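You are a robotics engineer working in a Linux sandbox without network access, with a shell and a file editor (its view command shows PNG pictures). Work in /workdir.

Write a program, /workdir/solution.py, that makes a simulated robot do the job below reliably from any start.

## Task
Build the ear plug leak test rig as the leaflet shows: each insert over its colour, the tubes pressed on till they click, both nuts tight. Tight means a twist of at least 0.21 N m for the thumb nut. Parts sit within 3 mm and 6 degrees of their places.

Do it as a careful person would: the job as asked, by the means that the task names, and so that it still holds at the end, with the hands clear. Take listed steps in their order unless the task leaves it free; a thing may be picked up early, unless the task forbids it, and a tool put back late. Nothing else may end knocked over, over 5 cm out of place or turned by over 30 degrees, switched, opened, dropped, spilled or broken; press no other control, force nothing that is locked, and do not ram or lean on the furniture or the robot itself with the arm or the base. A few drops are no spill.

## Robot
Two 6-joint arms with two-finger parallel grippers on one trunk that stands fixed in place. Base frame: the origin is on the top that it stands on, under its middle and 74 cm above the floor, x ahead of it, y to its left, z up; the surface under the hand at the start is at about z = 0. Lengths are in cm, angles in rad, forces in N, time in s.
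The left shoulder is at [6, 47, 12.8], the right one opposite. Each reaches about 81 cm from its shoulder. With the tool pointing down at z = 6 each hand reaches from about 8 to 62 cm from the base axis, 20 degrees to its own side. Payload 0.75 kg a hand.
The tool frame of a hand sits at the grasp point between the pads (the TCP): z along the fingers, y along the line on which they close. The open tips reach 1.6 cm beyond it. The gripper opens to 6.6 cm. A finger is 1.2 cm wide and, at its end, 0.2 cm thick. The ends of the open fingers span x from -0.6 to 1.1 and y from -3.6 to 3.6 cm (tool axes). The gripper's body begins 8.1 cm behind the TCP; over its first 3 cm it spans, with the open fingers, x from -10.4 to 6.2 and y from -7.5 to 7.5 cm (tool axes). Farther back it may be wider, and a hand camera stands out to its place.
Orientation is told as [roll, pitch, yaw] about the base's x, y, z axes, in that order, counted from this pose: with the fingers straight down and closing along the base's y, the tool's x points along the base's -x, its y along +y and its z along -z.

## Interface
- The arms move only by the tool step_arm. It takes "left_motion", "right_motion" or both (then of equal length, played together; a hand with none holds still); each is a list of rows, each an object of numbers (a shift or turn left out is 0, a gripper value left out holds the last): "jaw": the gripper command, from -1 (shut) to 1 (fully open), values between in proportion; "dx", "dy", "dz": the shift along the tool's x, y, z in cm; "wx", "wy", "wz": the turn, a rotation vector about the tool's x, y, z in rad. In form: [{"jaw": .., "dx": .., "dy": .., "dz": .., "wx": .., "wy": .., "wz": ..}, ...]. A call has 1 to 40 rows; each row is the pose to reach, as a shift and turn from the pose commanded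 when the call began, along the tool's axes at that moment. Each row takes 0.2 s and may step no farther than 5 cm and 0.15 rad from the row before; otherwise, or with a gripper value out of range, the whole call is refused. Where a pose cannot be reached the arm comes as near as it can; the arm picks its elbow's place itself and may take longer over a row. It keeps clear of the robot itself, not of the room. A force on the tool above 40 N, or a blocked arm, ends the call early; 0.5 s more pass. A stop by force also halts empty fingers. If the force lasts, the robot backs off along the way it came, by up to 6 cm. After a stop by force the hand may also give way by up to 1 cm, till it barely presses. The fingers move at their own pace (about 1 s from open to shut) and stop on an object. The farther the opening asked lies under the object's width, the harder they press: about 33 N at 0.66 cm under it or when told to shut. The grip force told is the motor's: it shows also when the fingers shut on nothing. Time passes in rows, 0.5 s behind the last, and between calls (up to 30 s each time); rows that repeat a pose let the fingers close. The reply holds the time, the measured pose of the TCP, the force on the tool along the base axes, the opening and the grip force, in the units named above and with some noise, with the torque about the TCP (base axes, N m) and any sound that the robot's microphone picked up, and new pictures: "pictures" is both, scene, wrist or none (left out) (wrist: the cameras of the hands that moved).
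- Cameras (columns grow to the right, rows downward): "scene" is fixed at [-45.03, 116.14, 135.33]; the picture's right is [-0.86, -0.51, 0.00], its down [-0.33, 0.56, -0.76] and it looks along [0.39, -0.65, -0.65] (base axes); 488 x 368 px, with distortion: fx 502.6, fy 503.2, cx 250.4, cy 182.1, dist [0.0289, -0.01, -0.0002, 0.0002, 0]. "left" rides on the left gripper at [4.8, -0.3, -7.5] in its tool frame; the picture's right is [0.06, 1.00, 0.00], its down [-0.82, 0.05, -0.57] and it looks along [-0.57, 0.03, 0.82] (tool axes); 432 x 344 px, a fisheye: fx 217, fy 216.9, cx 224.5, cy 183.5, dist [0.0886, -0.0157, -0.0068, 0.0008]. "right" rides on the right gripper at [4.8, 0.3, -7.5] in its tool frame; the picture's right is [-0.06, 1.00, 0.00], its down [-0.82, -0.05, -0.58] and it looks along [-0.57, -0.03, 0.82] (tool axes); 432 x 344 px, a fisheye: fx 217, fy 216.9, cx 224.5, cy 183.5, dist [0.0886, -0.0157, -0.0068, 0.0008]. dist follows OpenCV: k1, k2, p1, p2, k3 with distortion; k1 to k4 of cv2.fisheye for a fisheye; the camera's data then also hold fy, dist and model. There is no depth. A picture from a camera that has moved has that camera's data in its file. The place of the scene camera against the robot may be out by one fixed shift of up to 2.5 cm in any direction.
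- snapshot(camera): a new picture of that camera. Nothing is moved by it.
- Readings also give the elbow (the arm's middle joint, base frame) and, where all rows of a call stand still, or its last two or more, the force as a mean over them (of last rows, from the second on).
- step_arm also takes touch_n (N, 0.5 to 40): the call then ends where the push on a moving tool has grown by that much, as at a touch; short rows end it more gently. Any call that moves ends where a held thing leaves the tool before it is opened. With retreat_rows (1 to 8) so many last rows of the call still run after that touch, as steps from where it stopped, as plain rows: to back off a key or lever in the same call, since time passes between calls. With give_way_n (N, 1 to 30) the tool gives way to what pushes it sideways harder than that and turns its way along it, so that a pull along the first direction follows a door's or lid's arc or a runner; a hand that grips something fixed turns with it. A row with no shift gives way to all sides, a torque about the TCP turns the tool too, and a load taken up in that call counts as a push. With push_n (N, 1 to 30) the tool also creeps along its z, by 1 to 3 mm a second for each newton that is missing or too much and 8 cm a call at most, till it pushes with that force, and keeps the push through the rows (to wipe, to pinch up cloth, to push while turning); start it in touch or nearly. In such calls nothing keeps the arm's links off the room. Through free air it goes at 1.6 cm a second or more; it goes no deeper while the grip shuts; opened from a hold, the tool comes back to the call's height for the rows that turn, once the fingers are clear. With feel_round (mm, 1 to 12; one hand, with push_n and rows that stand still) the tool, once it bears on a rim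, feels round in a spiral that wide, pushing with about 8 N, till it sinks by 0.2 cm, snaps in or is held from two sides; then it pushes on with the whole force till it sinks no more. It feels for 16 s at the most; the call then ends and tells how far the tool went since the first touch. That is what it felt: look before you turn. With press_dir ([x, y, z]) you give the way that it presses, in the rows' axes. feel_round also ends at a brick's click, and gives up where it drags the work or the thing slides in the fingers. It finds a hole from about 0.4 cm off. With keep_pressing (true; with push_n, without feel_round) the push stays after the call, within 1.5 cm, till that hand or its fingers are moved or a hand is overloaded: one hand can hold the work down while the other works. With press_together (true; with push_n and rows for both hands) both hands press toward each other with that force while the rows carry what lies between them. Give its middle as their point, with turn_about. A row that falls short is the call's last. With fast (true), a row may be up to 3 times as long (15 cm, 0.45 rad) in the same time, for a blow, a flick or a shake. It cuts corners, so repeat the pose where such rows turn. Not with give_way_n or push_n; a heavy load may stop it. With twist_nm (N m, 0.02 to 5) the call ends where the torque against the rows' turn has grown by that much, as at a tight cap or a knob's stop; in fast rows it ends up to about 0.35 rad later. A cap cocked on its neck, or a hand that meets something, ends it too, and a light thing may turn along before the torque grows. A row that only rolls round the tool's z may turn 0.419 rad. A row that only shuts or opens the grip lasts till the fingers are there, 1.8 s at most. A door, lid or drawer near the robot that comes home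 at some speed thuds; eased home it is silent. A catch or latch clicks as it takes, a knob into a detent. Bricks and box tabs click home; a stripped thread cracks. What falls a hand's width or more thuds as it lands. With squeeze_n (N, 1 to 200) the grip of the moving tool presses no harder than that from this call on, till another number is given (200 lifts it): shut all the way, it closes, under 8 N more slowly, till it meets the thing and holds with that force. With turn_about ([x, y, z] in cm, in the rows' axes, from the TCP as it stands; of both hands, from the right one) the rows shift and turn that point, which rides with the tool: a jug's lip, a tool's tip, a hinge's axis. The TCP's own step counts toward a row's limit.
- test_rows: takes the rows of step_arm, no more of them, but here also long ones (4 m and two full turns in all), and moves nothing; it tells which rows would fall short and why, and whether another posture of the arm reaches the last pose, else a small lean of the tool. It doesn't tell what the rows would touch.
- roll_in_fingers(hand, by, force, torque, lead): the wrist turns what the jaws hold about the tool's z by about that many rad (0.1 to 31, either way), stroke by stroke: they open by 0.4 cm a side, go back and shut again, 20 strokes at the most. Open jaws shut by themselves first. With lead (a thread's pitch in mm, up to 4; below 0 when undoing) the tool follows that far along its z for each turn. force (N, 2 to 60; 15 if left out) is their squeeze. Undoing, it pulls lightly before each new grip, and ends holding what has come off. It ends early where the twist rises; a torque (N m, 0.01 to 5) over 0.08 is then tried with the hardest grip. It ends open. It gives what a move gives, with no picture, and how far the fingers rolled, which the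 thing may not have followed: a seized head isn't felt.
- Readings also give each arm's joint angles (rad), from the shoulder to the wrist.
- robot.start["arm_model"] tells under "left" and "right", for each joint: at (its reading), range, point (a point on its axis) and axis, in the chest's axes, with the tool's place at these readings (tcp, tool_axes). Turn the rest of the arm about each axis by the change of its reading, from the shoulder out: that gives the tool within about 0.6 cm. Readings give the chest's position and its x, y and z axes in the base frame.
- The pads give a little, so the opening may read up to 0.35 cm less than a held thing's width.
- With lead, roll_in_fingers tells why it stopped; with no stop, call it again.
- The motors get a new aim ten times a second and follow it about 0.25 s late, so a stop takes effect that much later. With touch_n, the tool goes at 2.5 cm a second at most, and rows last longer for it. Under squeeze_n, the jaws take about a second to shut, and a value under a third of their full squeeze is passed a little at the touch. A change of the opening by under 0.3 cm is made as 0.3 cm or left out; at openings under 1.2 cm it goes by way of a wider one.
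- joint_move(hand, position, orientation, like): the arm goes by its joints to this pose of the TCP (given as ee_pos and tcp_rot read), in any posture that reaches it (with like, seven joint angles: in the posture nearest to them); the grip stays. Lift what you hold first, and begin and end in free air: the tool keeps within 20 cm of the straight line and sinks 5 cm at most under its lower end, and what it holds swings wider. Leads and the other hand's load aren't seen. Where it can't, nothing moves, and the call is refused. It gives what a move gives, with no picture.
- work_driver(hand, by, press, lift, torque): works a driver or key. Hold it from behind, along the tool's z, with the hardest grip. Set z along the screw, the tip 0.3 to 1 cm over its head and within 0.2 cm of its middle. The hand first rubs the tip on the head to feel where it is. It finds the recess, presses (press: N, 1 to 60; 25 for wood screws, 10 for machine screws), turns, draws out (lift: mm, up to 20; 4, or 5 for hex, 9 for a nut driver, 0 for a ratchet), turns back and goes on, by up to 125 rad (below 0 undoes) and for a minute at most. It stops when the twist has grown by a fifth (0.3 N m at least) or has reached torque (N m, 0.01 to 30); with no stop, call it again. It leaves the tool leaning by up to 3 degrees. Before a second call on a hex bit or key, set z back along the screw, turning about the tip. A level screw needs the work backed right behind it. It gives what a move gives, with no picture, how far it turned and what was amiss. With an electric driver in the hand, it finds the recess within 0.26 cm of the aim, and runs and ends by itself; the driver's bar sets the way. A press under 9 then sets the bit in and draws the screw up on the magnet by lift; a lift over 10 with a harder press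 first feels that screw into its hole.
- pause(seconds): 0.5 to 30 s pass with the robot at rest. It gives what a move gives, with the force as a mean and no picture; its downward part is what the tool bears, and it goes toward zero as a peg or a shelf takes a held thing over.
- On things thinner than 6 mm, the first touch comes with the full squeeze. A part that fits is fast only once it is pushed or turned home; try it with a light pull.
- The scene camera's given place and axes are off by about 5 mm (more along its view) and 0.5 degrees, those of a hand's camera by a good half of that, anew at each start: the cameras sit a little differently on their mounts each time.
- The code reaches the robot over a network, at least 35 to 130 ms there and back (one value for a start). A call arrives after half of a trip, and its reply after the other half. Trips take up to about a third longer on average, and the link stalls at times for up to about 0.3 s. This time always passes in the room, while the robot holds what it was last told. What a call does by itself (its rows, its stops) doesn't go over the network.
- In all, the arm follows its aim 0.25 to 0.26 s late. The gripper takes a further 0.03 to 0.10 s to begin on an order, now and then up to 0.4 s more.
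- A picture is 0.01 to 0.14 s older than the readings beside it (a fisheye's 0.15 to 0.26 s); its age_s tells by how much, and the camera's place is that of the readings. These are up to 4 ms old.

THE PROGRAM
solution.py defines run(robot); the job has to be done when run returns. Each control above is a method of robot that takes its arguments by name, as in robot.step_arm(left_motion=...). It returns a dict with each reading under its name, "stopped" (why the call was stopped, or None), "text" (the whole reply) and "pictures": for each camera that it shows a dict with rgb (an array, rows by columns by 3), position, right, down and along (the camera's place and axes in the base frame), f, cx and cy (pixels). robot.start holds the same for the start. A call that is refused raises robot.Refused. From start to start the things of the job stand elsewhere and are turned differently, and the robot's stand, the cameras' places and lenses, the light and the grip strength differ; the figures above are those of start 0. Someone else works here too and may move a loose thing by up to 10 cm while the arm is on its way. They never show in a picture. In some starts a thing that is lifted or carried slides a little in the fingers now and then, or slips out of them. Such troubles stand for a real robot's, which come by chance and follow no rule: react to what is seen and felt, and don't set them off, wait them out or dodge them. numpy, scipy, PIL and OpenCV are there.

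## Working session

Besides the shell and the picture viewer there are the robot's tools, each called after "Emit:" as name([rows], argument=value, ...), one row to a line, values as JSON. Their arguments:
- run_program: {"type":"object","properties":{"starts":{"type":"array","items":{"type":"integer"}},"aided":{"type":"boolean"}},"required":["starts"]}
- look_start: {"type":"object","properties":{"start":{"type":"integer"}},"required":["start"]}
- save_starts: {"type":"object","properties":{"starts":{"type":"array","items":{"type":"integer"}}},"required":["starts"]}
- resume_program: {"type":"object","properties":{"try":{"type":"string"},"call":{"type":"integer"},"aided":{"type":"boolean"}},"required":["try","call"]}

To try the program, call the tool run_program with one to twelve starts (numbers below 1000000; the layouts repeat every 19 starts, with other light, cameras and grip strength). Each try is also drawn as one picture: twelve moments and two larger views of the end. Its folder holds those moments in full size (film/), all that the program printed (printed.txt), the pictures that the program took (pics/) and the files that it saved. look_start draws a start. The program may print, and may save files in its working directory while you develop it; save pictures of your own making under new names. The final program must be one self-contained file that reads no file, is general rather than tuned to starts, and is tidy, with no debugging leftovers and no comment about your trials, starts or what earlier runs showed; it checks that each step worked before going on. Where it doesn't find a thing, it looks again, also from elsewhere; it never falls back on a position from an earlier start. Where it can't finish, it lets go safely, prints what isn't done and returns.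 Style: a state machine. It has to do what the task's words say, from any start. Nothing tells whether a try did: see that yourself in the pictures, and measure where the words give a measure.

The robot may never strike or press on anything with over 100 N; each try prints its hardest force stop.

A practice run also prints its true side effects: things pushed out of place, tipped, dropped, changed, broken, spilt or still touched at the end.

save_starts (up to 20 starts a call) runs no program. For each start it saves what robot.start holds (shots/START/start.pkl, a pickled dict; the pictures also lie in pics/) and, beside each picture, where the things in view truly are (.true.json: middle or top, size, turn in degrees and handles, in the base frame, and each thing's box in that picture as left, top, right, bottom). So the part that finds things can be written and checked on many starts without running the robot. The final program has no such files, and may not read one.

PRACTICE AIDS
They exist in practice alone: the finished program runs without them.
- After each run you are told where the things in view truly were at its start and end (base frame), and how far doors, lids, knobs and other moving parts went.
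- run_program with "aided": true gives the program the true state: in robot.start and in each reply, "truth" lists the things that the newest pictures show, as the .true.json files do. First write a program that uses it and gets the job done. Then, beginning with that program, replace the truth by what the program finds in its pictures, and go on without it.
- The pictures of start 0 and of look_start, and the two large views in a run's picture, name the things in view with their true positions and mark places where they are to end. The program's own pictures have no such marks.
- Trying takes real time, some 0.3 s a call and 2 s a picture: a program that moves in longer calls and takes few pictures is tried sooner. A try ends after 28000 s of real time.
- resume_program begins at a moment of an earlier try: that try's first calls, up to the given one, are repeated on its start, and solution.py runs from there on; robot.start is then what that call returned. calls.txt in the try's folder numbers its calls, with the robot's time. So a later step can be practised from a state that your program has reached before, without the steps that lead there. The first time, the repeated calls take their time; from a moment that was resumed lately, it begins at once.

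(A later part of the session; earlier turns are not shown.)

```bash
cd /workdir && cat src/40_vision.py src/50_world.py
```

```text
# ------------------------------------------------------------------------------------ vision

# Chroma (log red/green, log blue/green) of each material, counted from the table's.
TONES = {"table": (0.0, 0.0), "grey": (-0.18, 0.27), "blue": (-0.65, 0.72), "green": (-0.72, -0.13),
         "orange": (0.38, -0.42), "brass": (0.08, -0.68), "teal": (-0.84, 0.35)}
TONE_INDEX = {name: index for index, name in enumerate(TONES)}


class View:
    """One picture of a hand camera, with the readings that go with it."""

    def __init__(self, arm, reply):
        self.arm, self.lens = arm, reply["pictures"][arm.name]
        self.joints = arm.read_joints(reply)
        self.opening = reply[arm.name + "_gripper_width"]
        axes = Rotation.from_matrix(np.array([self.lens[k] for k in ("right", "down", "along")]).T)
        self.mount = inv(arm.nominal_tool(self.joints)) @ frame(axes.as_matrix(), self.lens["position"])
        arm.mounts.append(untwist(self.mount))
        image = cv2.GaussianBlur(self.lens["rgb"].astype(np.float32), (0, 0), 0.7)
        self.size = np.array(image.shape[1::-1])
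        self.slopes = cv2.Sobel(image, -1, 1, 0) / 8, cv2.Sobel(image, -1, 0, 1) / 8
        log = np.log(cv2.GaussianBlur(image, (0, 0), 0.7) + 6)
        self.colour = np.dstack([log[..., 0] - log[..., 1], log[..., 2] - log[..., 1], log.mean(2)])
        rows, columns = np.indices(image.shape[:2])
        self.field = np.pad(np.hypot(columns - self.lens["cx"], rows - self.lens["cy"])[4:-4, 4:-4] < 250, 4)
        self.clear = self.clear_of_fingers()
        self.tones = self.ridges = None
        self.loads = []  # the shape of what the hand holds, with its pose in the camera's frame

    def camera(self):
        return self.arm.camera(self.joints, self.mount)[0]

    def project(self, points):
        """Pixels of points that are given in the camera's frame."""
        radius = np.hypot(points[..., 0], points[..., 1]) + 1e-9
        angle = np.minimum(np.arctan2(radius, points[..., 2]), 1.35)
        scale = angle * np.polyval(np.r_[self.lens["dist"][3::-1], 1], angle ** 2) / radius
        return points[..., :2] * scale[..., None] * (self.lens["f"], self.lens["fy"]) + (self.lens["cx"], self.lens["cy"])

    def pick(self, layer, pixels):
        index = np.clip(np.rint(pixels), 0, self.size - 1).astype(int)
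        return layer[index[..., 1], index[..., 0]]

    def clear_of_fingers(self):
        """The pixels that show neither the fingers nor the rim of the lens."""
        covered = np.zeros(self.size[::-1], np.uint8)
        for finger in self.project(apply(inv(self.arm.mount()), fingers(self.opening))):
            for near, far in zip(finger, finger[1:]):
                cv2.fillConvexPoly(covered, cv2.convexHull(np.vstack([near, far]).astype(np.int32)), 1)
        gap = cv2.distanceTransform(1 - covered, cv2.DIST_L2, 3)
        dark = ((self.lens["rgb"].max(2) < 62) & (gap < self.arm.mount_doubt)).astype(np.uint8)
        dark = cv2.dilate(cv2.morphologyEx(dark, cv2.MORPH_OPEN, np.ones((3, 3))), np.ones((7, 7)))
        return self.field & (gap > 3) & (dark == 0)

    def between_fingers(self):
        """The view of a held part, which the fingers never cover."""
        view = copy.copy(self)
        view.clear, view.ridges = self.field, None
        return view

    def classify(self, table_colour):
        """Names each pixel's material, after following the picture's white balance."""
        pixels = self.colour[self.clear][::5]
        for _ in range(2):
            alike = pixels[norm(pixels[:, :2] - table_colour[:2]) < 0.15]
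            if len(alike) > 1000:
                table_colour = np.median(alike, axis=0)
        self.colour = self.colour - table_colour
        self.tones = np.argmin([norm(self.colour[..., :2] - tone) for tone in TONES.values()], axis=0)

    def find_edges(self, pixels, normals, reach):
        """The offset along each normal to the likeliest edge, and whether there is one."""
        steps = np.arange(-reach - 1, reach + 1.01, 0.5)
        across = pixels[:, None] + steps[:, None] * normals[:, None]
        rise = 0
        for side in (-1.2, 0, 1.2):
            at = (across + side * (normals[:, None, ::-1] * (1, -1))).astype(np.float32)
            for axis in (0, 1):
                rise = rise + cv2.remap(self.slopes[axis], at, None, cv2.INTER_LINEAR) * normals[:, None, None, axis] / 3
        rise = norm(rise)
        peak = (rise[:, 1:-1] > rise[:, :-2]) & (rise[:, 1:-1] >= rise[:, 2:])
        merit = peak * np.minimum(rise[:, 1:-1], 14) * np.exp(-0.5 * (steps[1:-1] / (0.6 * reach)) ** 2)
        best = merit.argmax(1) + 1
        before, top, after = (rise[np.arange(len(pixels)), best + k] for k in (-1, 0, 1))
        offset = steps[best] + np.clip(0.25 * (before - after) / np.minimum(before - 2 * top + after, -1e-6), -0.5, 0.5)
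        return offset, peak.any(1) & (top > 3.0)

    def ridge_maps(self):
        """Blurred edge strength for eight directions of the normal."""
        if self.ridges is None:
            strength = [np.minimum(norm(self.slopes[0] * np.float32(np.cos(a)) + self.slopes[1] * np.float32(np.sin(a))), 12)
                        for a in np.arange(8) * np.pi / 8]
            pure = [np.where(self.clear, np.maximum(strength[k] - 0.7 * strength[k - 4], 0), np.float32(1)) for k in range(8)]
            self.ridges = np.array([cv2.GaussianBlur(layer, (0, 0), 1.5) for layer in pure])
        return self.ridges


@dataclass
class Fit:
    """A thing's pose in a camera's frame, with what the edges say about it (twists in the thing's frame)."""
    pose: np.ndarray
    information: np.ndarray = None
    target: np.ndarray = None
    count: int = 0       # edge points in sight
    matched: float = 0   # the share of them that lies on an edge
    weakest: float = 0   # that share for the edges of the worst direction
    coloured: float = 0  # the share of the surface in sight that has the thing's colour

    def good(self):
        return self.count >= 20 and self.matched > 0.55 and self.weakest > 0.35 and self.coloured > 0.5


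class Fitter:
    """Fits one shape to one view, near a guess. All poses are in the camera's frame."""

    EDGE_SIGMA = 0.7

    def __init__(self, view, shape, tone, guess, axes, sigma, blockers=()):
        self.view, self.shape, self.tone, self.guess, self.blockers = view, shape, tone, guess, blockers
        self.stiffness = adjoint(inv(axes) @ guess) / np.asarray(sigma)[:, None]

    def in_sight(self, points):
        seen = (points[:, 2] > 0.5) & self.view.pick(self.view.clear, self.view.project(points))
        for shape, pose in self.blockers:
            if seen.any():
                seen[seen] = ~shape.hides(inv(pose)[:3, 3], apply(inv(pose), points[seen]), grow=0.05)
        return seen

    def edges(self, pose):
        """The edge points in sight, the axis each runs along, pixels, normals, and how they move with the pose."""
        eye = inv(pose)[:3, 3]
        points, tangents = self.shape.outline(eye)
        seen = ~self.shape.hides(eye, points) & self.in_sight(apply(pose, points))
        points, tangents = points[seen], tangents[seen]
        pixels = self.view.project(apply(pose, points))
        slopes = np.stack([self.view.project(apply(pose, points + 0.01 * axis)) - pixels for axis in np.eye(3)], 1) / 0.01
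        normals = unit(np.einsum("nk,nkd->nd", tangents, slopes))[:, ::-1] * (-1, 1)
        pull = np.einsum("nkd,nd->nk", slopes, normals)
        return points, abs(tangents).argmax(1), pixels, normals, np.c_[np.cross(points, pull), pull]

    def surface(self, pose):
        """Points a little inside the thing that nothing else covers."""
        middle = self.shape.skin.mean(0)
        points = middle + 0.75 * (self.shape.skin[self.shape.skin[:, 2] < 9] - middle)
        return points[self.in_sight(apply(pose, points))]

    def refine(self, pose, reaches=(4, 3, 2, 2)):
        prior = self.stiffness.T @ self.stiffness
        for reach in reaches:
            _, runs, pixels, normals, jacobian = self.edges(pose)
            if len(pixels) < 12:
                return Fit(pose)
            offsets, found = self.view.find_edges(pixels, normals, reach)
            step = np.zeros(6)
            for _ in range(4):
                weights = found / (1 + (4 * (offsets - jacobian @ step) / reach) ** 2) / self.EDGE_SIGMA ** 2
                information = jacobian.T @ (weights[:, None] * jacobian)
                pull = jacobian.T @ (weights * offsets)
                step = np.linalg.solve(information + prior, pull - prior @ untwist(inv(self.guess) @ pose))
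            pose = pose @ twist(step)
        target = np.linalg.solve(information + 0.05 * prior, pull - information @ step)
        range_sigma = norm(pose[:3, 3]) * 0.3 / (np.ptp(pixels, axis=0).max() + 1)
        noise = np.diag([0.002] * 3 + [0.04] * 3) ** 2
        noise[3:, 3:] += range_sigma ** 2 * np.outer(unit(pose[:3, 3]), unit(pose[:3, 3]))
        noise = adjoint(inv(pose)) @ noise @ adjoint(inv(pose)).T
        hits = found & (abs(offsets - jacobian @ step) < 1.0)
        weakest = min((hits[runs == axis].sum() + 3) / ((runs == axis).sum() + 4) for axis in range(3))
        return Fit(pose, np.linalg.solve(np.eye(6) + information @ noise, information), target, len(pixels),
                   hits.mean(), weakest, self.share(pose, self.tone))

    def share(self, pose, tone):
        """How much of the thing's place shows this material; low where little of it is in sight."""
        tones = self.view.pick(self.view.tones, self.view.project(apply(pose, self.surface(pose))))
        return np.sum(tones == TONE_INDEX[tone]) / (len(tones) + 3)

    def search(self):
        """The pose within the guess's doubt that best lies on edges and on the thing's colour."""
        points, _, _, normals, _ = self.edges(self.guess)
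        if len(points) < 12:
            return self.guess
        rng = np.random.default_rng(0)
        keep = rng.permutation(len(points))[:120]
        direction = np.rint(np.arctan2(normals[keep, 1], normals[keep, 0]) * 8 / np.pi).astype(int) % 8
        probes = np.vstack([points[keep], rng.permutation(self.surface(self.guess))[:30]])
        ridges, toned = self.view.ridge_maps(), self.view.tones == TONE_INDEX[self.tone]
        mean, scatter, scale = np.zeros(6), np.eye(6), np.linalg.inv(self.stiffness)
        for count in (1500, 1000, 500, 400, 400, 300, 300):
            trials = rng.multivariate_normal(mean, scatter, count)
            twists = trials @ scale.T
            moved = probes @ Rotation.from_rotvec(twists[:, :3]).as_matrix().transpose(0, 2, 1) + twists[:, None, 3:]
            index = np.clip(np.rint(self.view.project(apply(self.guess, moved))), 0, self.view.size - 1).astype(int)
            on_edge, inside = index[:, :len(keep)], index[:, len(keep):]
            score = ridges[direction, on_edge[..., 1], on_edge[..., 0]].mean(1) - 0.03 * (trials ** 2).sum(1)
            score += 3 * toned[inside[..., 1], inside[..., 0]].sum(1) / max(inside.shape[1], 1)
            best = trials[np.argsort(-score)[:30]]
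            mean, scatter = best.mean(0), 1.5 * np.cov(best.T) + 0.001 * np.eye(6)
        return self.guess @ twist(scale @ mean)

    def run(self, thorough=False):
        fit = self.refine(self.guess)
        if thorough or fit.matched < 0.75 or not fit.good():
            other = self.refine(self.search(), (3, 2, 2))
            if other.count * other.matched * other.good() > fit.count * fit.matched * fit.good():
                fit = other
        return fit


# ------------------------------------------------------------------------------------- world

@dataclass(eq=False)
class Body:
    kind: str
    tone: str
    pose: np.ndarray
    seat: np.ndarray = None  # its pose on the base, once it is part of the rig
    sightings: list = field(default_factory=list)  # (arm, joints, mount, fit) since it last moved

    @property
    def shape(self):
        return SHAPES[self.kind]

    @property
    def centre(self):
        return apply(self.pose, self.shape.skin.mean(0))

    def __str__(self):
        return f"{self.tone} insert" if self.kind == "insert" else self.kind


# How each thing lies on the table: its pose from the middle of its footprint, and that footprint.
LYING_TUBE = shift(x=-4.0, z=1.5) @ turn(y=np.pi / 2)
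LEANING_LEAFLET = shift(y=-4.0) @ turn(x=1.222)
RESTING = {"leaflet": (LEANING_LEAFLET, 42.0, 8.0), "deck": (np.eye(4), 22.4, 5.0), "bar": (np.eye(4), 22.4, 4.0),
           "tray": (np.eye(4), 15.6, 4.4), "tube": (LYING_TUBE, 8.0, 3.0), "insert": (np.eye(4), 3.4, 3.4),
           "nut": (np.eye(4), 2.6, 2.6)}
INVENTORY = [("leaflet", "grey", 1), ("deck", "grey", 1), ("bar", "grey", 1), ("tray", "grey", 1), ("tube", "grey", 3),
             ("insert", "blue", 1), ("insert", "orange", 1), ("insert", "green", 1), ("nut", "brass", 2)]
CELL = 0.4
GRID = np.stack(np.meshgrid(np.arange(-16, 68, CELL), np.arange(-64, 64, CELL), [1.0]), -1)[:, :, 0]


class TopView:
    """Several views merged into a plan of the table, to find things by their footprints."""

    def __init__(self, views, tall):
        cells = GRID.reshape(-1, 3)
        self.votes = {name: np.zeros(len(cells)) for name in [*TONES, "dark", "all"]}
        for view in views:
            camera = view.camera()
            local = apply(inv(camera), cells)
            pixels = view.project(local)
            seen = (local[:, 2] > 0) & view.pick(view.clear, pixels) & (norm(local) < 2.2 * camera[2, 3])
            for body in tall:
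                eye = apply(inv(body.pose), camera[:3, 3])
                seen[seen] = ~body.shape.hides(eye, apply(inv(body.pose), cells[seen]), grow=0.5)
            weight = seen * (camera[2, 3] / norm(local)) ** 4
            tones = view.pick(view.tones, pixels)
            for name, index in TONE_INDEX.items():
                self.votes[name] += weight * (tones == index)
            self.votes["dark"] += weight * (tones == TONE_INDEX["grey"]) * (view.pick(view.colour, pixels)[:, 2] < -0.3)
            self.votes["all"] += weight
        self.known = self.votes["all"] > 0

    def erase(self, body):
        self.known &= body.shape.distance(apply(inv(body.pose), GRID.reshape(-1, 3))) > 0.8

    def candidates(self, kind, tone, count):
        """The likeliest resting poses of a thing, best first."""
        rest, length, width = RESTING[kind]
        votes = {"bar": self.votes["dark"], "deck": self.votes["grey"] - self.votes["dark"]}.get(kind, self.votes[tone])
        share = (self.known * votes / (self.votes["all"] + 1e-9)).reshape(GRID.shape[:2]).astype(np.float32)
        known = self.known.reshape(share.shape).astype(np.float32)
        reach = int((np.hypot(length, width) / 2 + 2.5) / CELL)
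        x, y = np.meshgrid(*[CELL * np.arange(-reach, reach + 1)] * 2)
        yaws = [0.0] if length == width else np.arange(-np.pi, 0, 2.0 / max(length, 15))
        best, best_yaw = np.zeros(share.shape), np.zeros(share.shape)
        for yaw in yaws:
            along, across = x * np.cos(yaw) + y * np.sin(yaw), y * np.cos(yaw) - x * np.sin(yaw)
            outside = np.maximum(abs(along) - length / 2, abs(across) - width / 2)
            border = (outside > 0.3) & (outside < 1.8) & ((across < 0) | (kind != "leaflet"))
            inner, outer = ((zone / zone.sum()).astype(np.float32) for zone in (outside < 0, border))
            blur = [cv2.filter2D(layer, -1, zone, borderType=cv2.BORDER_CONSTANT)
                    for layer, zone in ((share, inner), (known, inner), (share, outer), (known, outer))]
            score = blur[0] / np.maximum(blur[1], 0.75) - blur[2] / np.maximum(blur[3], 0.5)
            best_yaw[score > best] = yaw
            best = np.maximum(best, score)
        for _ in range(count):
            cell = np.unravel_index(best.argmax(), best.shape)
            if best[cell] < 0.4:
                return
            yield shift(*GRID[cell][:2]) @ turn(z=best_yaw[cell]) @ rest
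            best[norm(GRID - GRID[cell]) < 0.3 * length + 2] = 0


class World:
    """Where the things are, and the calibration of both arms, from all the pictures so far."""

    def __init__(self, arms):
        self.arms = arms
        self.base = None
        self.bodies = []   # the base and every part that is not in a hand
        self.retired = []  # things as they lay before they moved: these still calibrate

    def fitter(self, view, body, doubt=0.4, tilt=0.015, camera=None):
        """The fitter for a standing thing near its known pose."""
        to_camera = inv(view.camera() if camera is None else camera)
        blockers = [(other.shape, to_camera @ other.pose) for other in self.bodies if other is not body] + view.loads
        yaw = min(1.5 * doubt / np.ptp(body.shape.skin, axis=0).max(), 0.3)
        axes = to_camera @ shift(*body.centre[:2], body.pose[2, 3])
        sigma = (tilt, tilt, yaw, doubt, doubt, min(doubt, 0.3 + 10 * tilt))
        return Fitter(view, body.shape, body.tone, to_camera @ body.pose, axes, sigma, blockers)

    def note(self, view, body, fit):
        body.sightings.append((view.arm, view.joints, view.mount, fit))

    def forget(self, body):
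        """The thing has moved or may have: its earlier sightings no longer place it."""
        if body.sightings:
            self.retired.append(Body(body.kind, body.tone, body.pose, sightings=body.sightings))
        body.sightings = []

    def solve(self, rounds=2):
        """Gauss-Newton over the calibration and the x, y and yaw of all things seen on the table."""
        things = [body for body in self.bodies + self.retired if body.sightings]
        slot = {arm: 18 * k + np.arange(18) for k, arm in enumerate(self.arms)}
        size = 18 * len(self.arms)
        for _ in range(rounds):
            hessian = np.diag(np.r_[np.tile(CALIBRATION_SIGMA, len(self.arms)), np.tile([1.0, 30, 30], len(things))] ** -2)
            gradient = hessian @ np.r_[np.concatenate([arm.errors for arm in self.arms]), np.zeros(3 * len(things))]
            for k, body in enumerate(things):
                to_body, sliding = adjoint(inv(body.pose)), adjoint(shift(*body.centre))[:, 2:5]
                for arm, joints, mount, fit in body.sightings:
                    camera, by_errors = arm.camera(joints, mount)
                    miss = untwist(inv(fit.pose) @ inv(camera) @ body.pose) - fit.target
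                    jacobian = to_body @ np.hstack([-by_errors, sliding])
                    weighted = jacobian.T @ fit.information / (1 + miss @ fit.information @ miss / 16)
                    index = np.r_[slot[arm], size + 3 * k + np.arange(3)]
                    hessian[np.ix_(index, index)] += weighted @ jacobian
                    gradient[index] += weighted @ miss
            step = -np.linalg.solve(hessian, gradient)
            for arm in self.arms:
                arm.errors = arm.errors + step[slot[arm]]
            for body, (yaw, x, y) in zip(things, step[size:].reshape(-1, 3)):
                body.pose = shift(*body.centre + (x, y, 0)) @ turn(z=yaw) @ shift(*-body.centre) @ body.pose
        for body in self.bodies:
            if body.seat is not None:
                body.pose = self.base.pose @ body.seat

    @staticmethod
    def bases_from_labels(view):
        """The poses of the base that pairs of blue and green patches suggest."""
        camera = view.camera()
        cells = GRID.reshape(-1, 3) + (0, 0, BASE_TOP - 1.0)
        local = apply(inv(camera), cells)
        pixels = view.project(local)
        tones = np.where(view.pick(view.clear, pixels) & (norm(local) < 55), view.pick(view.tones, pixels), 0)
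        spots = []
        for colour in ("blue", "green"):
            patches = (tones == TONE_INDEX[colour]).reshape(GRID.shape[:2]).astype(np.uint8)
            _, _, stats, middles = cv2.connectedComponentsWithStats(cv2.dilate(patches, np.ones((3, 3))))
            spots.append(GRID[0, 0, :2] + CELL * middles[1:][stats[1:, cv2.CC_STAT_AREA] > 25])
        return [shift(*(blue + green) / 2) @ turn(z=np.arctan2(*(green - blue)[::-1])) @ shift(y=-LABEL_Y)
                for blue, green in itertools.product(*spots) if abs(norm(green - blue) - 10.4) < 1.5]

    def find_base(self, views):
        """Locks on to the base by its labels, which gives the first calibration."""
        for view in views:
            for pose in self.bases_from_labels(view):
                fit = self.fitter(view, Body("base", "grey", pose), 0.5, 0.04).run(thorough=True)
                if fit.good() and fit.count > 120 and fit.matched > 0.7:
                    if self.base is None:
                        self.base = Body("base", "grey", pose)
                        self.bodies.insert(0, self.base)
                    self.note(view, self.base, fit)
                    self.solve(4)
                    break

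    def sight(self, views, body, doubt, tilt=0.015):
        """Notes the thing in each view that shows it well; tells in how many it should have shown."""
        chances = 0
        for view in sorted(views, key=lambda view: norm(view.camera()[:3, 3] - body.centre)):
            camera = view.camera()
            local = apply(inv(camera), body.centre)
            if norm(local) < 2.2 * camera[2, 3] and (body.kind in ("base", "leaflet") or
                                                     view.pick(view.clear, view.project(local))):
                fit = self.fitter(view, body, doubt, tilt).run()
                chances += fit.count >= 20
                if fit.good():
                    self.note(view, body, fit)
        return chances

    def missing(self, kind, tone, count):
        return count - sum(body.kind == kind and body.tone == tone for body in self.bodies)

    def detect(self, views, inventory):
        """Adds the things of the inventory that the views show and that are not known yet."""
        plan = TopView(views, [body for body in self.bodies if body.kind in ("base", "leaflet") or body.seat is not None])
        for body in self.bodies:
            plan.erase(body)
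        for kind, tone, count in inventory:
            if self.missing(kind, tone, count) <= 0:
                continue
            for pose in plan.candidates(kind, tone, count + 3):
                body = Body(kind, tone, pose)
                chances = self.sight(views, body, 2.0 if kind == "leaflet" else 0.7)
                if body.sightings and len(body.sightings) >= 0.4 * chances:
                    self.bodies.append(body)
                    self.solve()
                    plan.erase(body)
                    if self.missing(kind, tone, count) <= 0:
                        break
        return plan

    def resight(self, views):
        """Fits everything afresh in the views, now that the calibration is better."""
        for body in self.bodies:
            earlier, body.sightings = body.sightings, []
            self.sight(views, body, 0.3)
            body.sightings = body.sightings or earlier
        self.solve(3)

    def update(self, view):
        """Checks the standing things against a new view. Gives those that it showed; drops those that are gone."""
        camera, shown = view.camera(), []
        for body in [body for body in self.bodies if body.seat is None and norm(body.centre - camera[:3, 3]) < 42]:
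            fitter = self.fitter(view, body)
            fit = fitter.run()
            if fit.good():
                miss = untwist(inv(fit.pose) @ fitter.guess) - fit.target
                if miss @ fit.information @ miss > 60:
                    self.forget(body)
                self.note(view, body, fit)
                shown.append(body)
            elif fitter.share(fitter.guess, "table") > 0.6:
                self.remove(body)
        self.solve()
        return shown

    def remove(self, body):
        self.forget(body)
        self.bodies.remove(body)
```

```bash
cd /workdir && cat src/60_motion.py src/70_planning.py
```

```text
# ------------------------------------------------------------------------------------ motion

FULL_OPENING = 6.6


def friction(joints):
    """Command minus reading for each joint at rest, and by how much more it trails when it moves."""
    reach = rot((0, joints[1], 0))[0] @ UPPER_ARM + FOREARM * np.sin(joints[1] + joints[2])
    shoulder = 0.45 * max(reach, 20) - 1
    return np.array([[0, -3 - shoulder, -6, 0, 0, 0], [3, shoulder, 7, 3, 5, 3]]) * 1e-3


class Arm(Kinematics):
    """Moves one arm along joint paths and makes up for its friction and sag."""

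    def __init__(self, name, link):
        super().__init__(name)
        self.link = link
        self.aim = self.joints                       # the readings that the last move was to reach
        self.command = self.nominal_tool(self.aim)   # the pose that the robot was last told
        self.sag = np.zeros((2, 6))                  # what the friction model misses, for each way
        self.lead = np.zeros(6)                      # from -1 to 1: the way each joint is being driven
        self.adrift = True                           # the robot has changed its command by itself

    @property
    def joints(self):
        return self.read_joints(self.link.readings)

    def read(self, name):
        return np.array(self.link.readings[f"{self.name}_{name}"])

    def command_for(self, joints):
        middle, slack = friction(joints)
        return joints + middle + self.lead * slack + (self.sag * [1 - self.lead, 1 + self.lead]).mean(0)

    def learn(self, gain):
        share = np.array([0.7 - 0.3 * self.lead, 0.7 + 0.3 * self.lead])
        self.sag = np.clip(self.sag + gain * share * (self.aim - self.joints), -0.02, 0.02)

    def send(self, commands, jaw=None, picture=False, **options):
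        """Plays one row for each set of joint commands; gives the last reply."""
        for first in range(0, len(commands), 40):
            poses = [self.nominal_tool(joints) for joints in commands[first:first + 40]]
            rows = [dict(zip(("wx", "wy", "wz", "dx", "dy", "dz"), untwist(inv(self.command) @ pose).tolist()))
                    for pose in poses]
            if jaw is not None:
                rows = [dict(row, jaw=float(jaw)) for row in rows]
            if picture and first + 40 >= len(commands):
                options["pictures"] = "wrist"
            reply = self.link.call("step_arm", **{self.name + "_motion": rows}, **options)
            self.command = poses[-1]
            if reply["stopped"] or "out of reach" in reply["text"]:
                self.lose_track()
                break
        return reply

    def lose_track(self):
        self.aim = self.joints
        self.command = self.nominal_tool(self.aim)
        self.adrift = True

    def set_joints(self, aim, lead):
        """Tells the robot a nearby pose as an absolute one, which it takes up more exactly than a row."""
        self.aim, self.lead = aim, lead
        joints = self.command_for(aim)
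        self.command = self.nominal_tool(joints)
        attitude = Rotation.from_matrix((self.command @ inv(DOWN))[:3, :3]).as_euler("xyz")
        reply = self.link.call("joint_move", hand=self.name, position=self.command[:3, 3].tolist(),
                               orientation=attitude.tolist(), like=np.insert(joints, 2, 0).tolist())
        self.adrift = False
        if reply["stopped"]:
            self.lose_track()
        return reply

    def anchor(self):
        if self.adrift:
            self.set_joints(self.joints, np.zeros(6))

    def nudge(self, pose, learn=True):
        """A move of some millimetres. Joints that are in place stay where their friction holds them."""
        aim = self.path([pose])[0]
        gap = aim - self.joints
        reply = self.set_joints(aim, np.sign(gap) * (abs(gap) > 0.0009))
        if learn and not self.adrift:
            self.learn(0.4)
        return reply

    def follow(self, path, learn=True, **options):
        """Takes the readings through the path, one row for each entry."""
        start = self.joints
        wanted = np.clip(75 * np.diff(np.vstack([start, path]), axis=0) / friction(start)[1], -1, 1)
        ramp = int(3 * abs(wanted[0] - self.lead).max())
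        commands = []
        for joints, lead in zip([start] * ramp + list(path), [wanted[0]] * ramp + list(wanted)):
            self.lead = self.lead + np.clip(lead - self.lead, -1 / 3, 1 / 3)
            commands.append(self.command_for(joints))
        self.aim = path[-1]
        reply = self.send(commands + commands[-1:] * options.get("picture", False), **options)
        if learn and not self.adrift:
            self.learn(0.5)
        elif learn and not reply["stopped"]:
            self.command = self.nominal_tool(self.command_for(self.joints))
        return reply

    def pace(self, fine, step, **options):
        """Follows a finely given joint path at step cm a row, easing in and out."""
        poses = [self.nominal_tool(joints) for joints in fine]
        moves = np.array([untwist(inv(a) @ b) for a, b in zip(poses, poses[1:])])
        way = np.r_[0, np.cumsum(np.maximum(norm(moves[:, 3:]), 32 * norm(moves[:, :3])))]
        for count in itertools.count(1):
            rows = np.arange(count)
            steps = np.minimum(step, np.minimum(0.3 * 2.0 ** rows, 0.12 * 2.0 ** rows[::-1]))
            if steps.sum() >= way[-1]:
                break
        marks = np.cumsum(steps) * way[-1] / steps.sum()
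        return self.follow(np.array([np.interp(marks, way, column) for column in fine.T]).T, **options)

    def glide(self, waypoints, step=3.0, **options):
        """Goes by the joints through the waypoints, in free air."""
        self.anchor()
        corners = np.vstack([self.joints, waypoints])
        legs = [np.linspace(a, b, 13)[:-1] for a, b in zip(corners, corners[1:])]
        return self.pace(np.vstack(legs + [corners[-1]]), step, **options)

    def path(self, poses):
        path = [self.joints_for(pose, margin=-0.02) for pose in poses]
        if any(joints is None for joints in path):
            raise Setback("the way is out of reach")

    def straight(self, pose, step, **options):
        """Takes the tool along a straight line to the pose."""
        start = self.tool(self.joints)
        gap = untwist(inv(start) @ pose)
        return self.pace(self.path([start @ twist(share * gap) for share in np.linspace(0, 1, 21)]), step, **options)

    def rest(self, rows=4, **options):
        """Stands still, with the command in the middle of the friction's range."""
        commands = []
        for _ in range(rows):
            self.lead = self.lead - np.clip(self.lead, -1 / 3, 1 / 3)
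            commands.append(self.command_for(self.aim))
        return self.send(commands, **options)

    def set_opening(self, opening, rows=6, **options):
        return self.rest(rows, jaw=np.clip(2 * opening / FULL_OPENING - 1, -1, 1), **options)


class Setback(Exception):
    """A step did not work; the state machine decides how to go on."""


class Link:
    """The connection to the robot, with its latest readings."""

    def __init__(self, robot):
        self.robot, self.readings = robot, dict(robot.start)

    def call(self, name, **arguments):
        reply = getattr(self.robot, name)(**arguments)
        self.readings.update(reply)
        return reply


# ---------------------------------------------------------------------------------- planning

FINGERTIP = np.array([0.15, 0.0, 1.7])  # the middle of the fingers' ends, in the tool's frame
WIDTH = {"tray": 4.4, "deck": 5.0, "bar": 4.0, "insert": 3.8, "tube": 3.0, "nut": 2.9}
FREE_AIR = 1.5  # the clearance that fast moves keep
LIFT = 5.5      # how high a part is lifted off the table


def grip_at(x, z, tilt, back=0.0):
    """The tool in a part's frame, closing along its y, with a point back from the fingertips at (x, z)."""
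    return shift(x=x, z=z) @ turn(y=tilt) @ DOWN @ shift(*(0, 0, back) - FINGERTIP)


def make_grips():
    """The ways to hold each part, with a cost for each."""
    grips = {}
    for kind, tips in (("tray", 1.0), ("deck", 0.15), ("bar", 0.15)):
        grips[kind] = [(abs(tilt) + 0.25 * abs(x), grip_at(x, tips + 0.55 * abs(np.sin(tilt)), tilt))
                       for tilt in np.radians([-40, -30, -20, -14, -7, 0, 10, 20, 30]) for x in (-1.5, -0.75, 0, 0.75, 1.5)]
    grips["insert"] = [(1.5 * abs(tilt), grip_at(0, 1.9 + 0.3 * abs(tilt), tilt, 0.55))
                       for tilt in np.radians([-40, -25, -12, 0, 12, 25, 40])]
    grips["tube"] = [(0.5 * abs(tilt), grip_at(0, height, tilt, 1.15 if abs(tilt) > 1.2 else 1.25))
                     for tilt, height in zip(np.radians([-90, -58, -45, -33, 33, 45, 58, 90]), [4, 5, 5.5, 6, 6, 5.5, 5, 4])]
    grips["nut"] = [(0.0, shift(z=0.2 + FINGERTIP[2]) @ DOWN)]
    grips["nut"] += [(1 + abs(tilt), grip_at(0, 0.75 + 0.4 * abs(tilt), tilt, 0.55)) for tilt in (-0.6, -0.3, 0.3, 0.6)]
    return grips


GRIPS = make_grips()
ROUND = [turn(z=angle) for angle in np.arange(24) * np.pi / 12]
SYMMETRIES = {"tray": ROUND[::12], "deck": ROUND[::12], "bar": ROUND[::12], "insert": ROUND, "nut": ROUND,
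              "tube": ROUND + [shift(z=8.0) @ turn(y=np.pi) @ spin for spin in ROUND]}
# What belongs to the robot and stands on the table: the trunk and the feet of the arms.
FIXTURES = [(Shape().rod(0, 4.9, 0, 8.0).rod(-1.5, 4.5, 8.0, 60.0), np.eye(4))]
FIXTURES += [(Shape().rod(0, 10.5, 0, 2.0).rod(0, 7.0, 2.0, 17.0), shift(6.0, y)) for y in (-47.0, 47.0)]


@dataclass
class Station:
    """A place where the tool takes or leaves a part, and the upright way to it from free air."""
    arm: Arm
    grip: np.ndarray      # the tool in the part's frame
    symmetry: np.ndarray  # the turn of the part's frame that the grip is counted in
    height: float
    top: np.ndarray       # the joints at the top of the way
    cost: float

    def tool(self, pose):
        return pose @ self.symmetry @ self.grip


class Space:
    """The distance to the nearest obstacle on a grid, and ways for the arms through it."""

    LOW, HIGH, STEP, CAP = np.array([-24.0, -62.0, -1.0]), np.array([68.0, 62.0, 62.0]), 0.5, 7.0

    def __init__(self, bodies):
        self.field = np.full(np.rint((self.HIGH - self.LOW) / self.STEP).astype(int), self.CAP, np.float32)
        for shape, pose in FIXTURES + [(body.shape, body.pose) for body in bodies]:
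            extent = apply(pose, shape.skin)
            first = np.maximum((extent.min(0) - self.CAP - 2 - self.LOW) / self.STEP, 0).astype(int)
            last = np.minimum((extent.max(0) + self.CAP + 2 - self.LOW) / self.STEP, self.field.shape).astype(int)
            window = tuple(slice(a, max(a, b)) for a, b in zip(first, last))
            cells = np.moveaxis(np.mgrid[window], 0, -1)
            gaps = shape.distance(apply(inv(pose), self.LOW + self.STEP * cells.reshape(-1, 3)))
            self.field[window] = np.minimum(self.field[window], gaps.reshape(cells.shape[:3]))

    def gap(self, points):
        index = np.moveaxis((points - self.LOW) / self.STEP, -1, 0)
        return np.minimum(map_coordinates(self.field, index, order=1, mode="nearest"),
                          np.minimum(self.HIGH[0] - points[..., 0], self.HIGH[1] - abs(points[..., 1])))

    def clearance(self, arm, joints, opening, load=None, over_table=True):
        """The least gap round the hand, the forearm and a load (points in the tool's frame)."""
        links = arm.true_links(joints)
        hand, tips = apply(links[-1], HAND_SKIN), apply(links[-1], fingers(opening).reshape(-1, 3))
        forearm = np.linspace(links[2, :3, 3], links[3, :3, 3], 8)
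        low = np.vstack([hand, tips] + ([] if load is None else [apply(links[-1], load)]))
        table = (low if over_table else hand)[:, 2].min()
        return min(self.gap(low).min(), np.minimum(self.gap(forearm), forearm[:, 2]).min() - 3.2, table)

    def station(self, arm, kind, pose, grip, symmetry, rise, least=0.3):
        """The station for this grip on a part at the pose, or None. The part has to rise by rise at least."""
        tool = pose @ symmetry @ grip
        opening = min(WIDTH[kind] + 1.6, FULL_OPENING)
        if tool[2, 2] > -0.45 or abs(tool[2, 1]) > 0.1 or apply(tool, fingers(opening))[..., 2].min() < 0.1:
            return None
        load, tightest, strain = apply(inv(symmetry @ grip), SHAPES[kind].skin), self.CAP, 0
        for height in np.r_[0, np.arange(1.0, rise, 1.5), np.arange(rise, 24, 1.5)]:
            joints = arm.joints_for(shift(z=height) @ tool)
            if joints is None:
                return None
            tightest = min(tightest, self.clearance(arm, joints, opening, over_table=False))
            if tightest < least:
                return None
            strain = max(strain, 0.75 - joints[2], 0.5 - joints[4], (abs(joints[[3, 5]]) - (1.3, 2.5)).max())
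            if height >= rise and self.clearance(arm, joints, opening, load) >= FREE_AIR:
                cost = 1.0 / min(tightest, 2.5) + 2 * strain + 0.02 * height + 0.1 * abs(joints[5]) + 0.1 * abs(joints[3])
                return Station(arm, grip, symmetry, height, joints, cost)
        return None

    def best_station(self, arm, kind, pose, grip, rise):
        stations = (self.station(arm, kind, pose, grip, symmetry, rise) for symmetry in SYMMETRIES[kind])
        return min(filter(None, stations), key=lambda station: station.cost, default=None)

    def stations(self, arms, kind, pose, rise, grips):
        """The best station for each arm and grip that has one."""
        found = {}
        for arm, (cost, grip) in itertools.product(arms, grips):
            station = self.best_station(arm, kind, pose, grip, rise)
            if station:
                station.cost += cost / 2
                found[arm, id(grip)] = station
        return found

    @staticmethod
    def direct(picks, drops):
        """The cheapest pair of stations with the same arm and grip: (cost, pick, drop)."""
        pairs = [(pick.cost + drops[key].cost, pick, drops[key]) for key, pick in picks.items() if key in drops]
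        return min(pairs, key=lambda pair: pair[0], default=(np.inf, None, None))

    def relay(self, kind, picks, drops):
        """A spot on the table from which the part can go on to the rig: (pick, drop at the spot, its pose there)."""
        if not picks or not drops:
            raise Setback("no grip reaches the part" if drops else "no grip reaches its place")
        rest, length, width = RESTING[kind]
        ends = [sorted(stations.values(), key=lambda station: station.cost)[:4] for stations in (picks, drops)]
        spots = []
        for x, y, yaw in itertools.product(range(8, 46, 2), range(-30, 31, 2), np.arange(1 if length == width else 8) * np.pi / 8):
            pose = shift(x, y) @ turn(z=yaw) @ rest
            room = self.gap(apply(pose, SHAPES[kind].skin[::3])).min()
            strain = sum(min(max(norm(station.arm.shoulder[:2] - (x, y)) - 42, 0) for station in end) for end in ends)
            if room > 1.2:
                spots.append((12 / min(room, 6) + 0.2 * strain + 0.02 * abs(x - 20), pose))
        best = (np.inf,)
        for tried, (_, pose) in enumerate(sorted(spots, key=lambda spot: spot[0])[:150]):
            legs = [min(((station.cost + other.cost, station, other) for station in end
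                         if (other := self.best_station(station.arm, kind, pose, station.grip, LIFT))),
                        key=lambda leg: leg[0], default=None) for end in ends]
            if all(legs) and legs[0][0] + legs[1][0] < best[0]:
                best = (legs[0][0] + legs[1][0], legs[0][1], legs[0][2], pose)
            if tried > 12 and best[0] < np.inf:
                break
        if best[0] == np.inf:
            raise Setback("there is no spot to pass the part on")
        return best[1:]

    def passable(self, arm, start, goal, opening, load, margin):
        reach = abs(goal - start) @ (60, 60, 50, 25, 27, 13) + 1e-6
        share = 0.0
        while share < 1:
            spare = self.clearance(arm, start + share * (goal - start), opening, load) - margin
            if spare < 0:
                return False
            share += (1.5 * spare + 1.0) / reach
        return True

    def route(self, arm, start, goal, opening, load=None):
        """Joint waypoints from start to goal, by a road map whose legs are checked as they are needed."""
        ends = [min(FREE_AIR - 0.2, 0.8 * self.clearance(arm, joints, opening, load) - 0.1) for joints in (start, goal)]
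        nodes, rng, checked = [start, goal], np.random.default_rng(0), {}
        for size in (2, 30, 90):
            for _ in range(40 * size):
                if len(nodes) >= size:
                    break
                share = rng.choice([0, 1, rng.random()])
                near = arm.tool(start + share * (goal - start) + rng.normal(size=6) * 0.004 * size * rng.random())
                offset = rng.normal(size=3) * (0.2 * size * rng.random(), 0.2 * size * rng.random(), 0)
                joints = arm.joints_for(shift(*offset + (0, 0, rng.uniform(0, max(28 - near[2, 3], 3)))) @ near)
                if joints is not None and self.clearance(arm, joints, opening, load) > FREE_AIR + 0.5:
                    nodes.append(joints)
            scaled = np.array(nodes) * (45, 45, 35, 15, 15, 6)
            lengths = norm(scaled[:, None] - scaled) + 3.0
            while True:
                for leg, free in checked.items():
                    lengths[leg] = lengths[leg[::-1]] = lengths[leg] if free else np.inf
                before = dijkstra(lengths, indices=1, return_predecessors=True)[1]
                if before[0] < 0:
                    break
                way = [0]
                while way[-1] != 1:
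                    way.append(before[way[-1]])
                for a, b in zip(way, way[1:]):
                    if (a, b) not in checked:
                        margin = min([FREE_AIR] + [ends[k] for k in (a, b) if k < 2])
                        checked[a, b] = self.passable(arm, nodes[a], nodes[b], opening, load, margin)
                    if not checked[a, b]:
                        break
                else:
                    return [nodes[k] for k in way[1:]]
        raise Setback("there is no free way for the arm")
```

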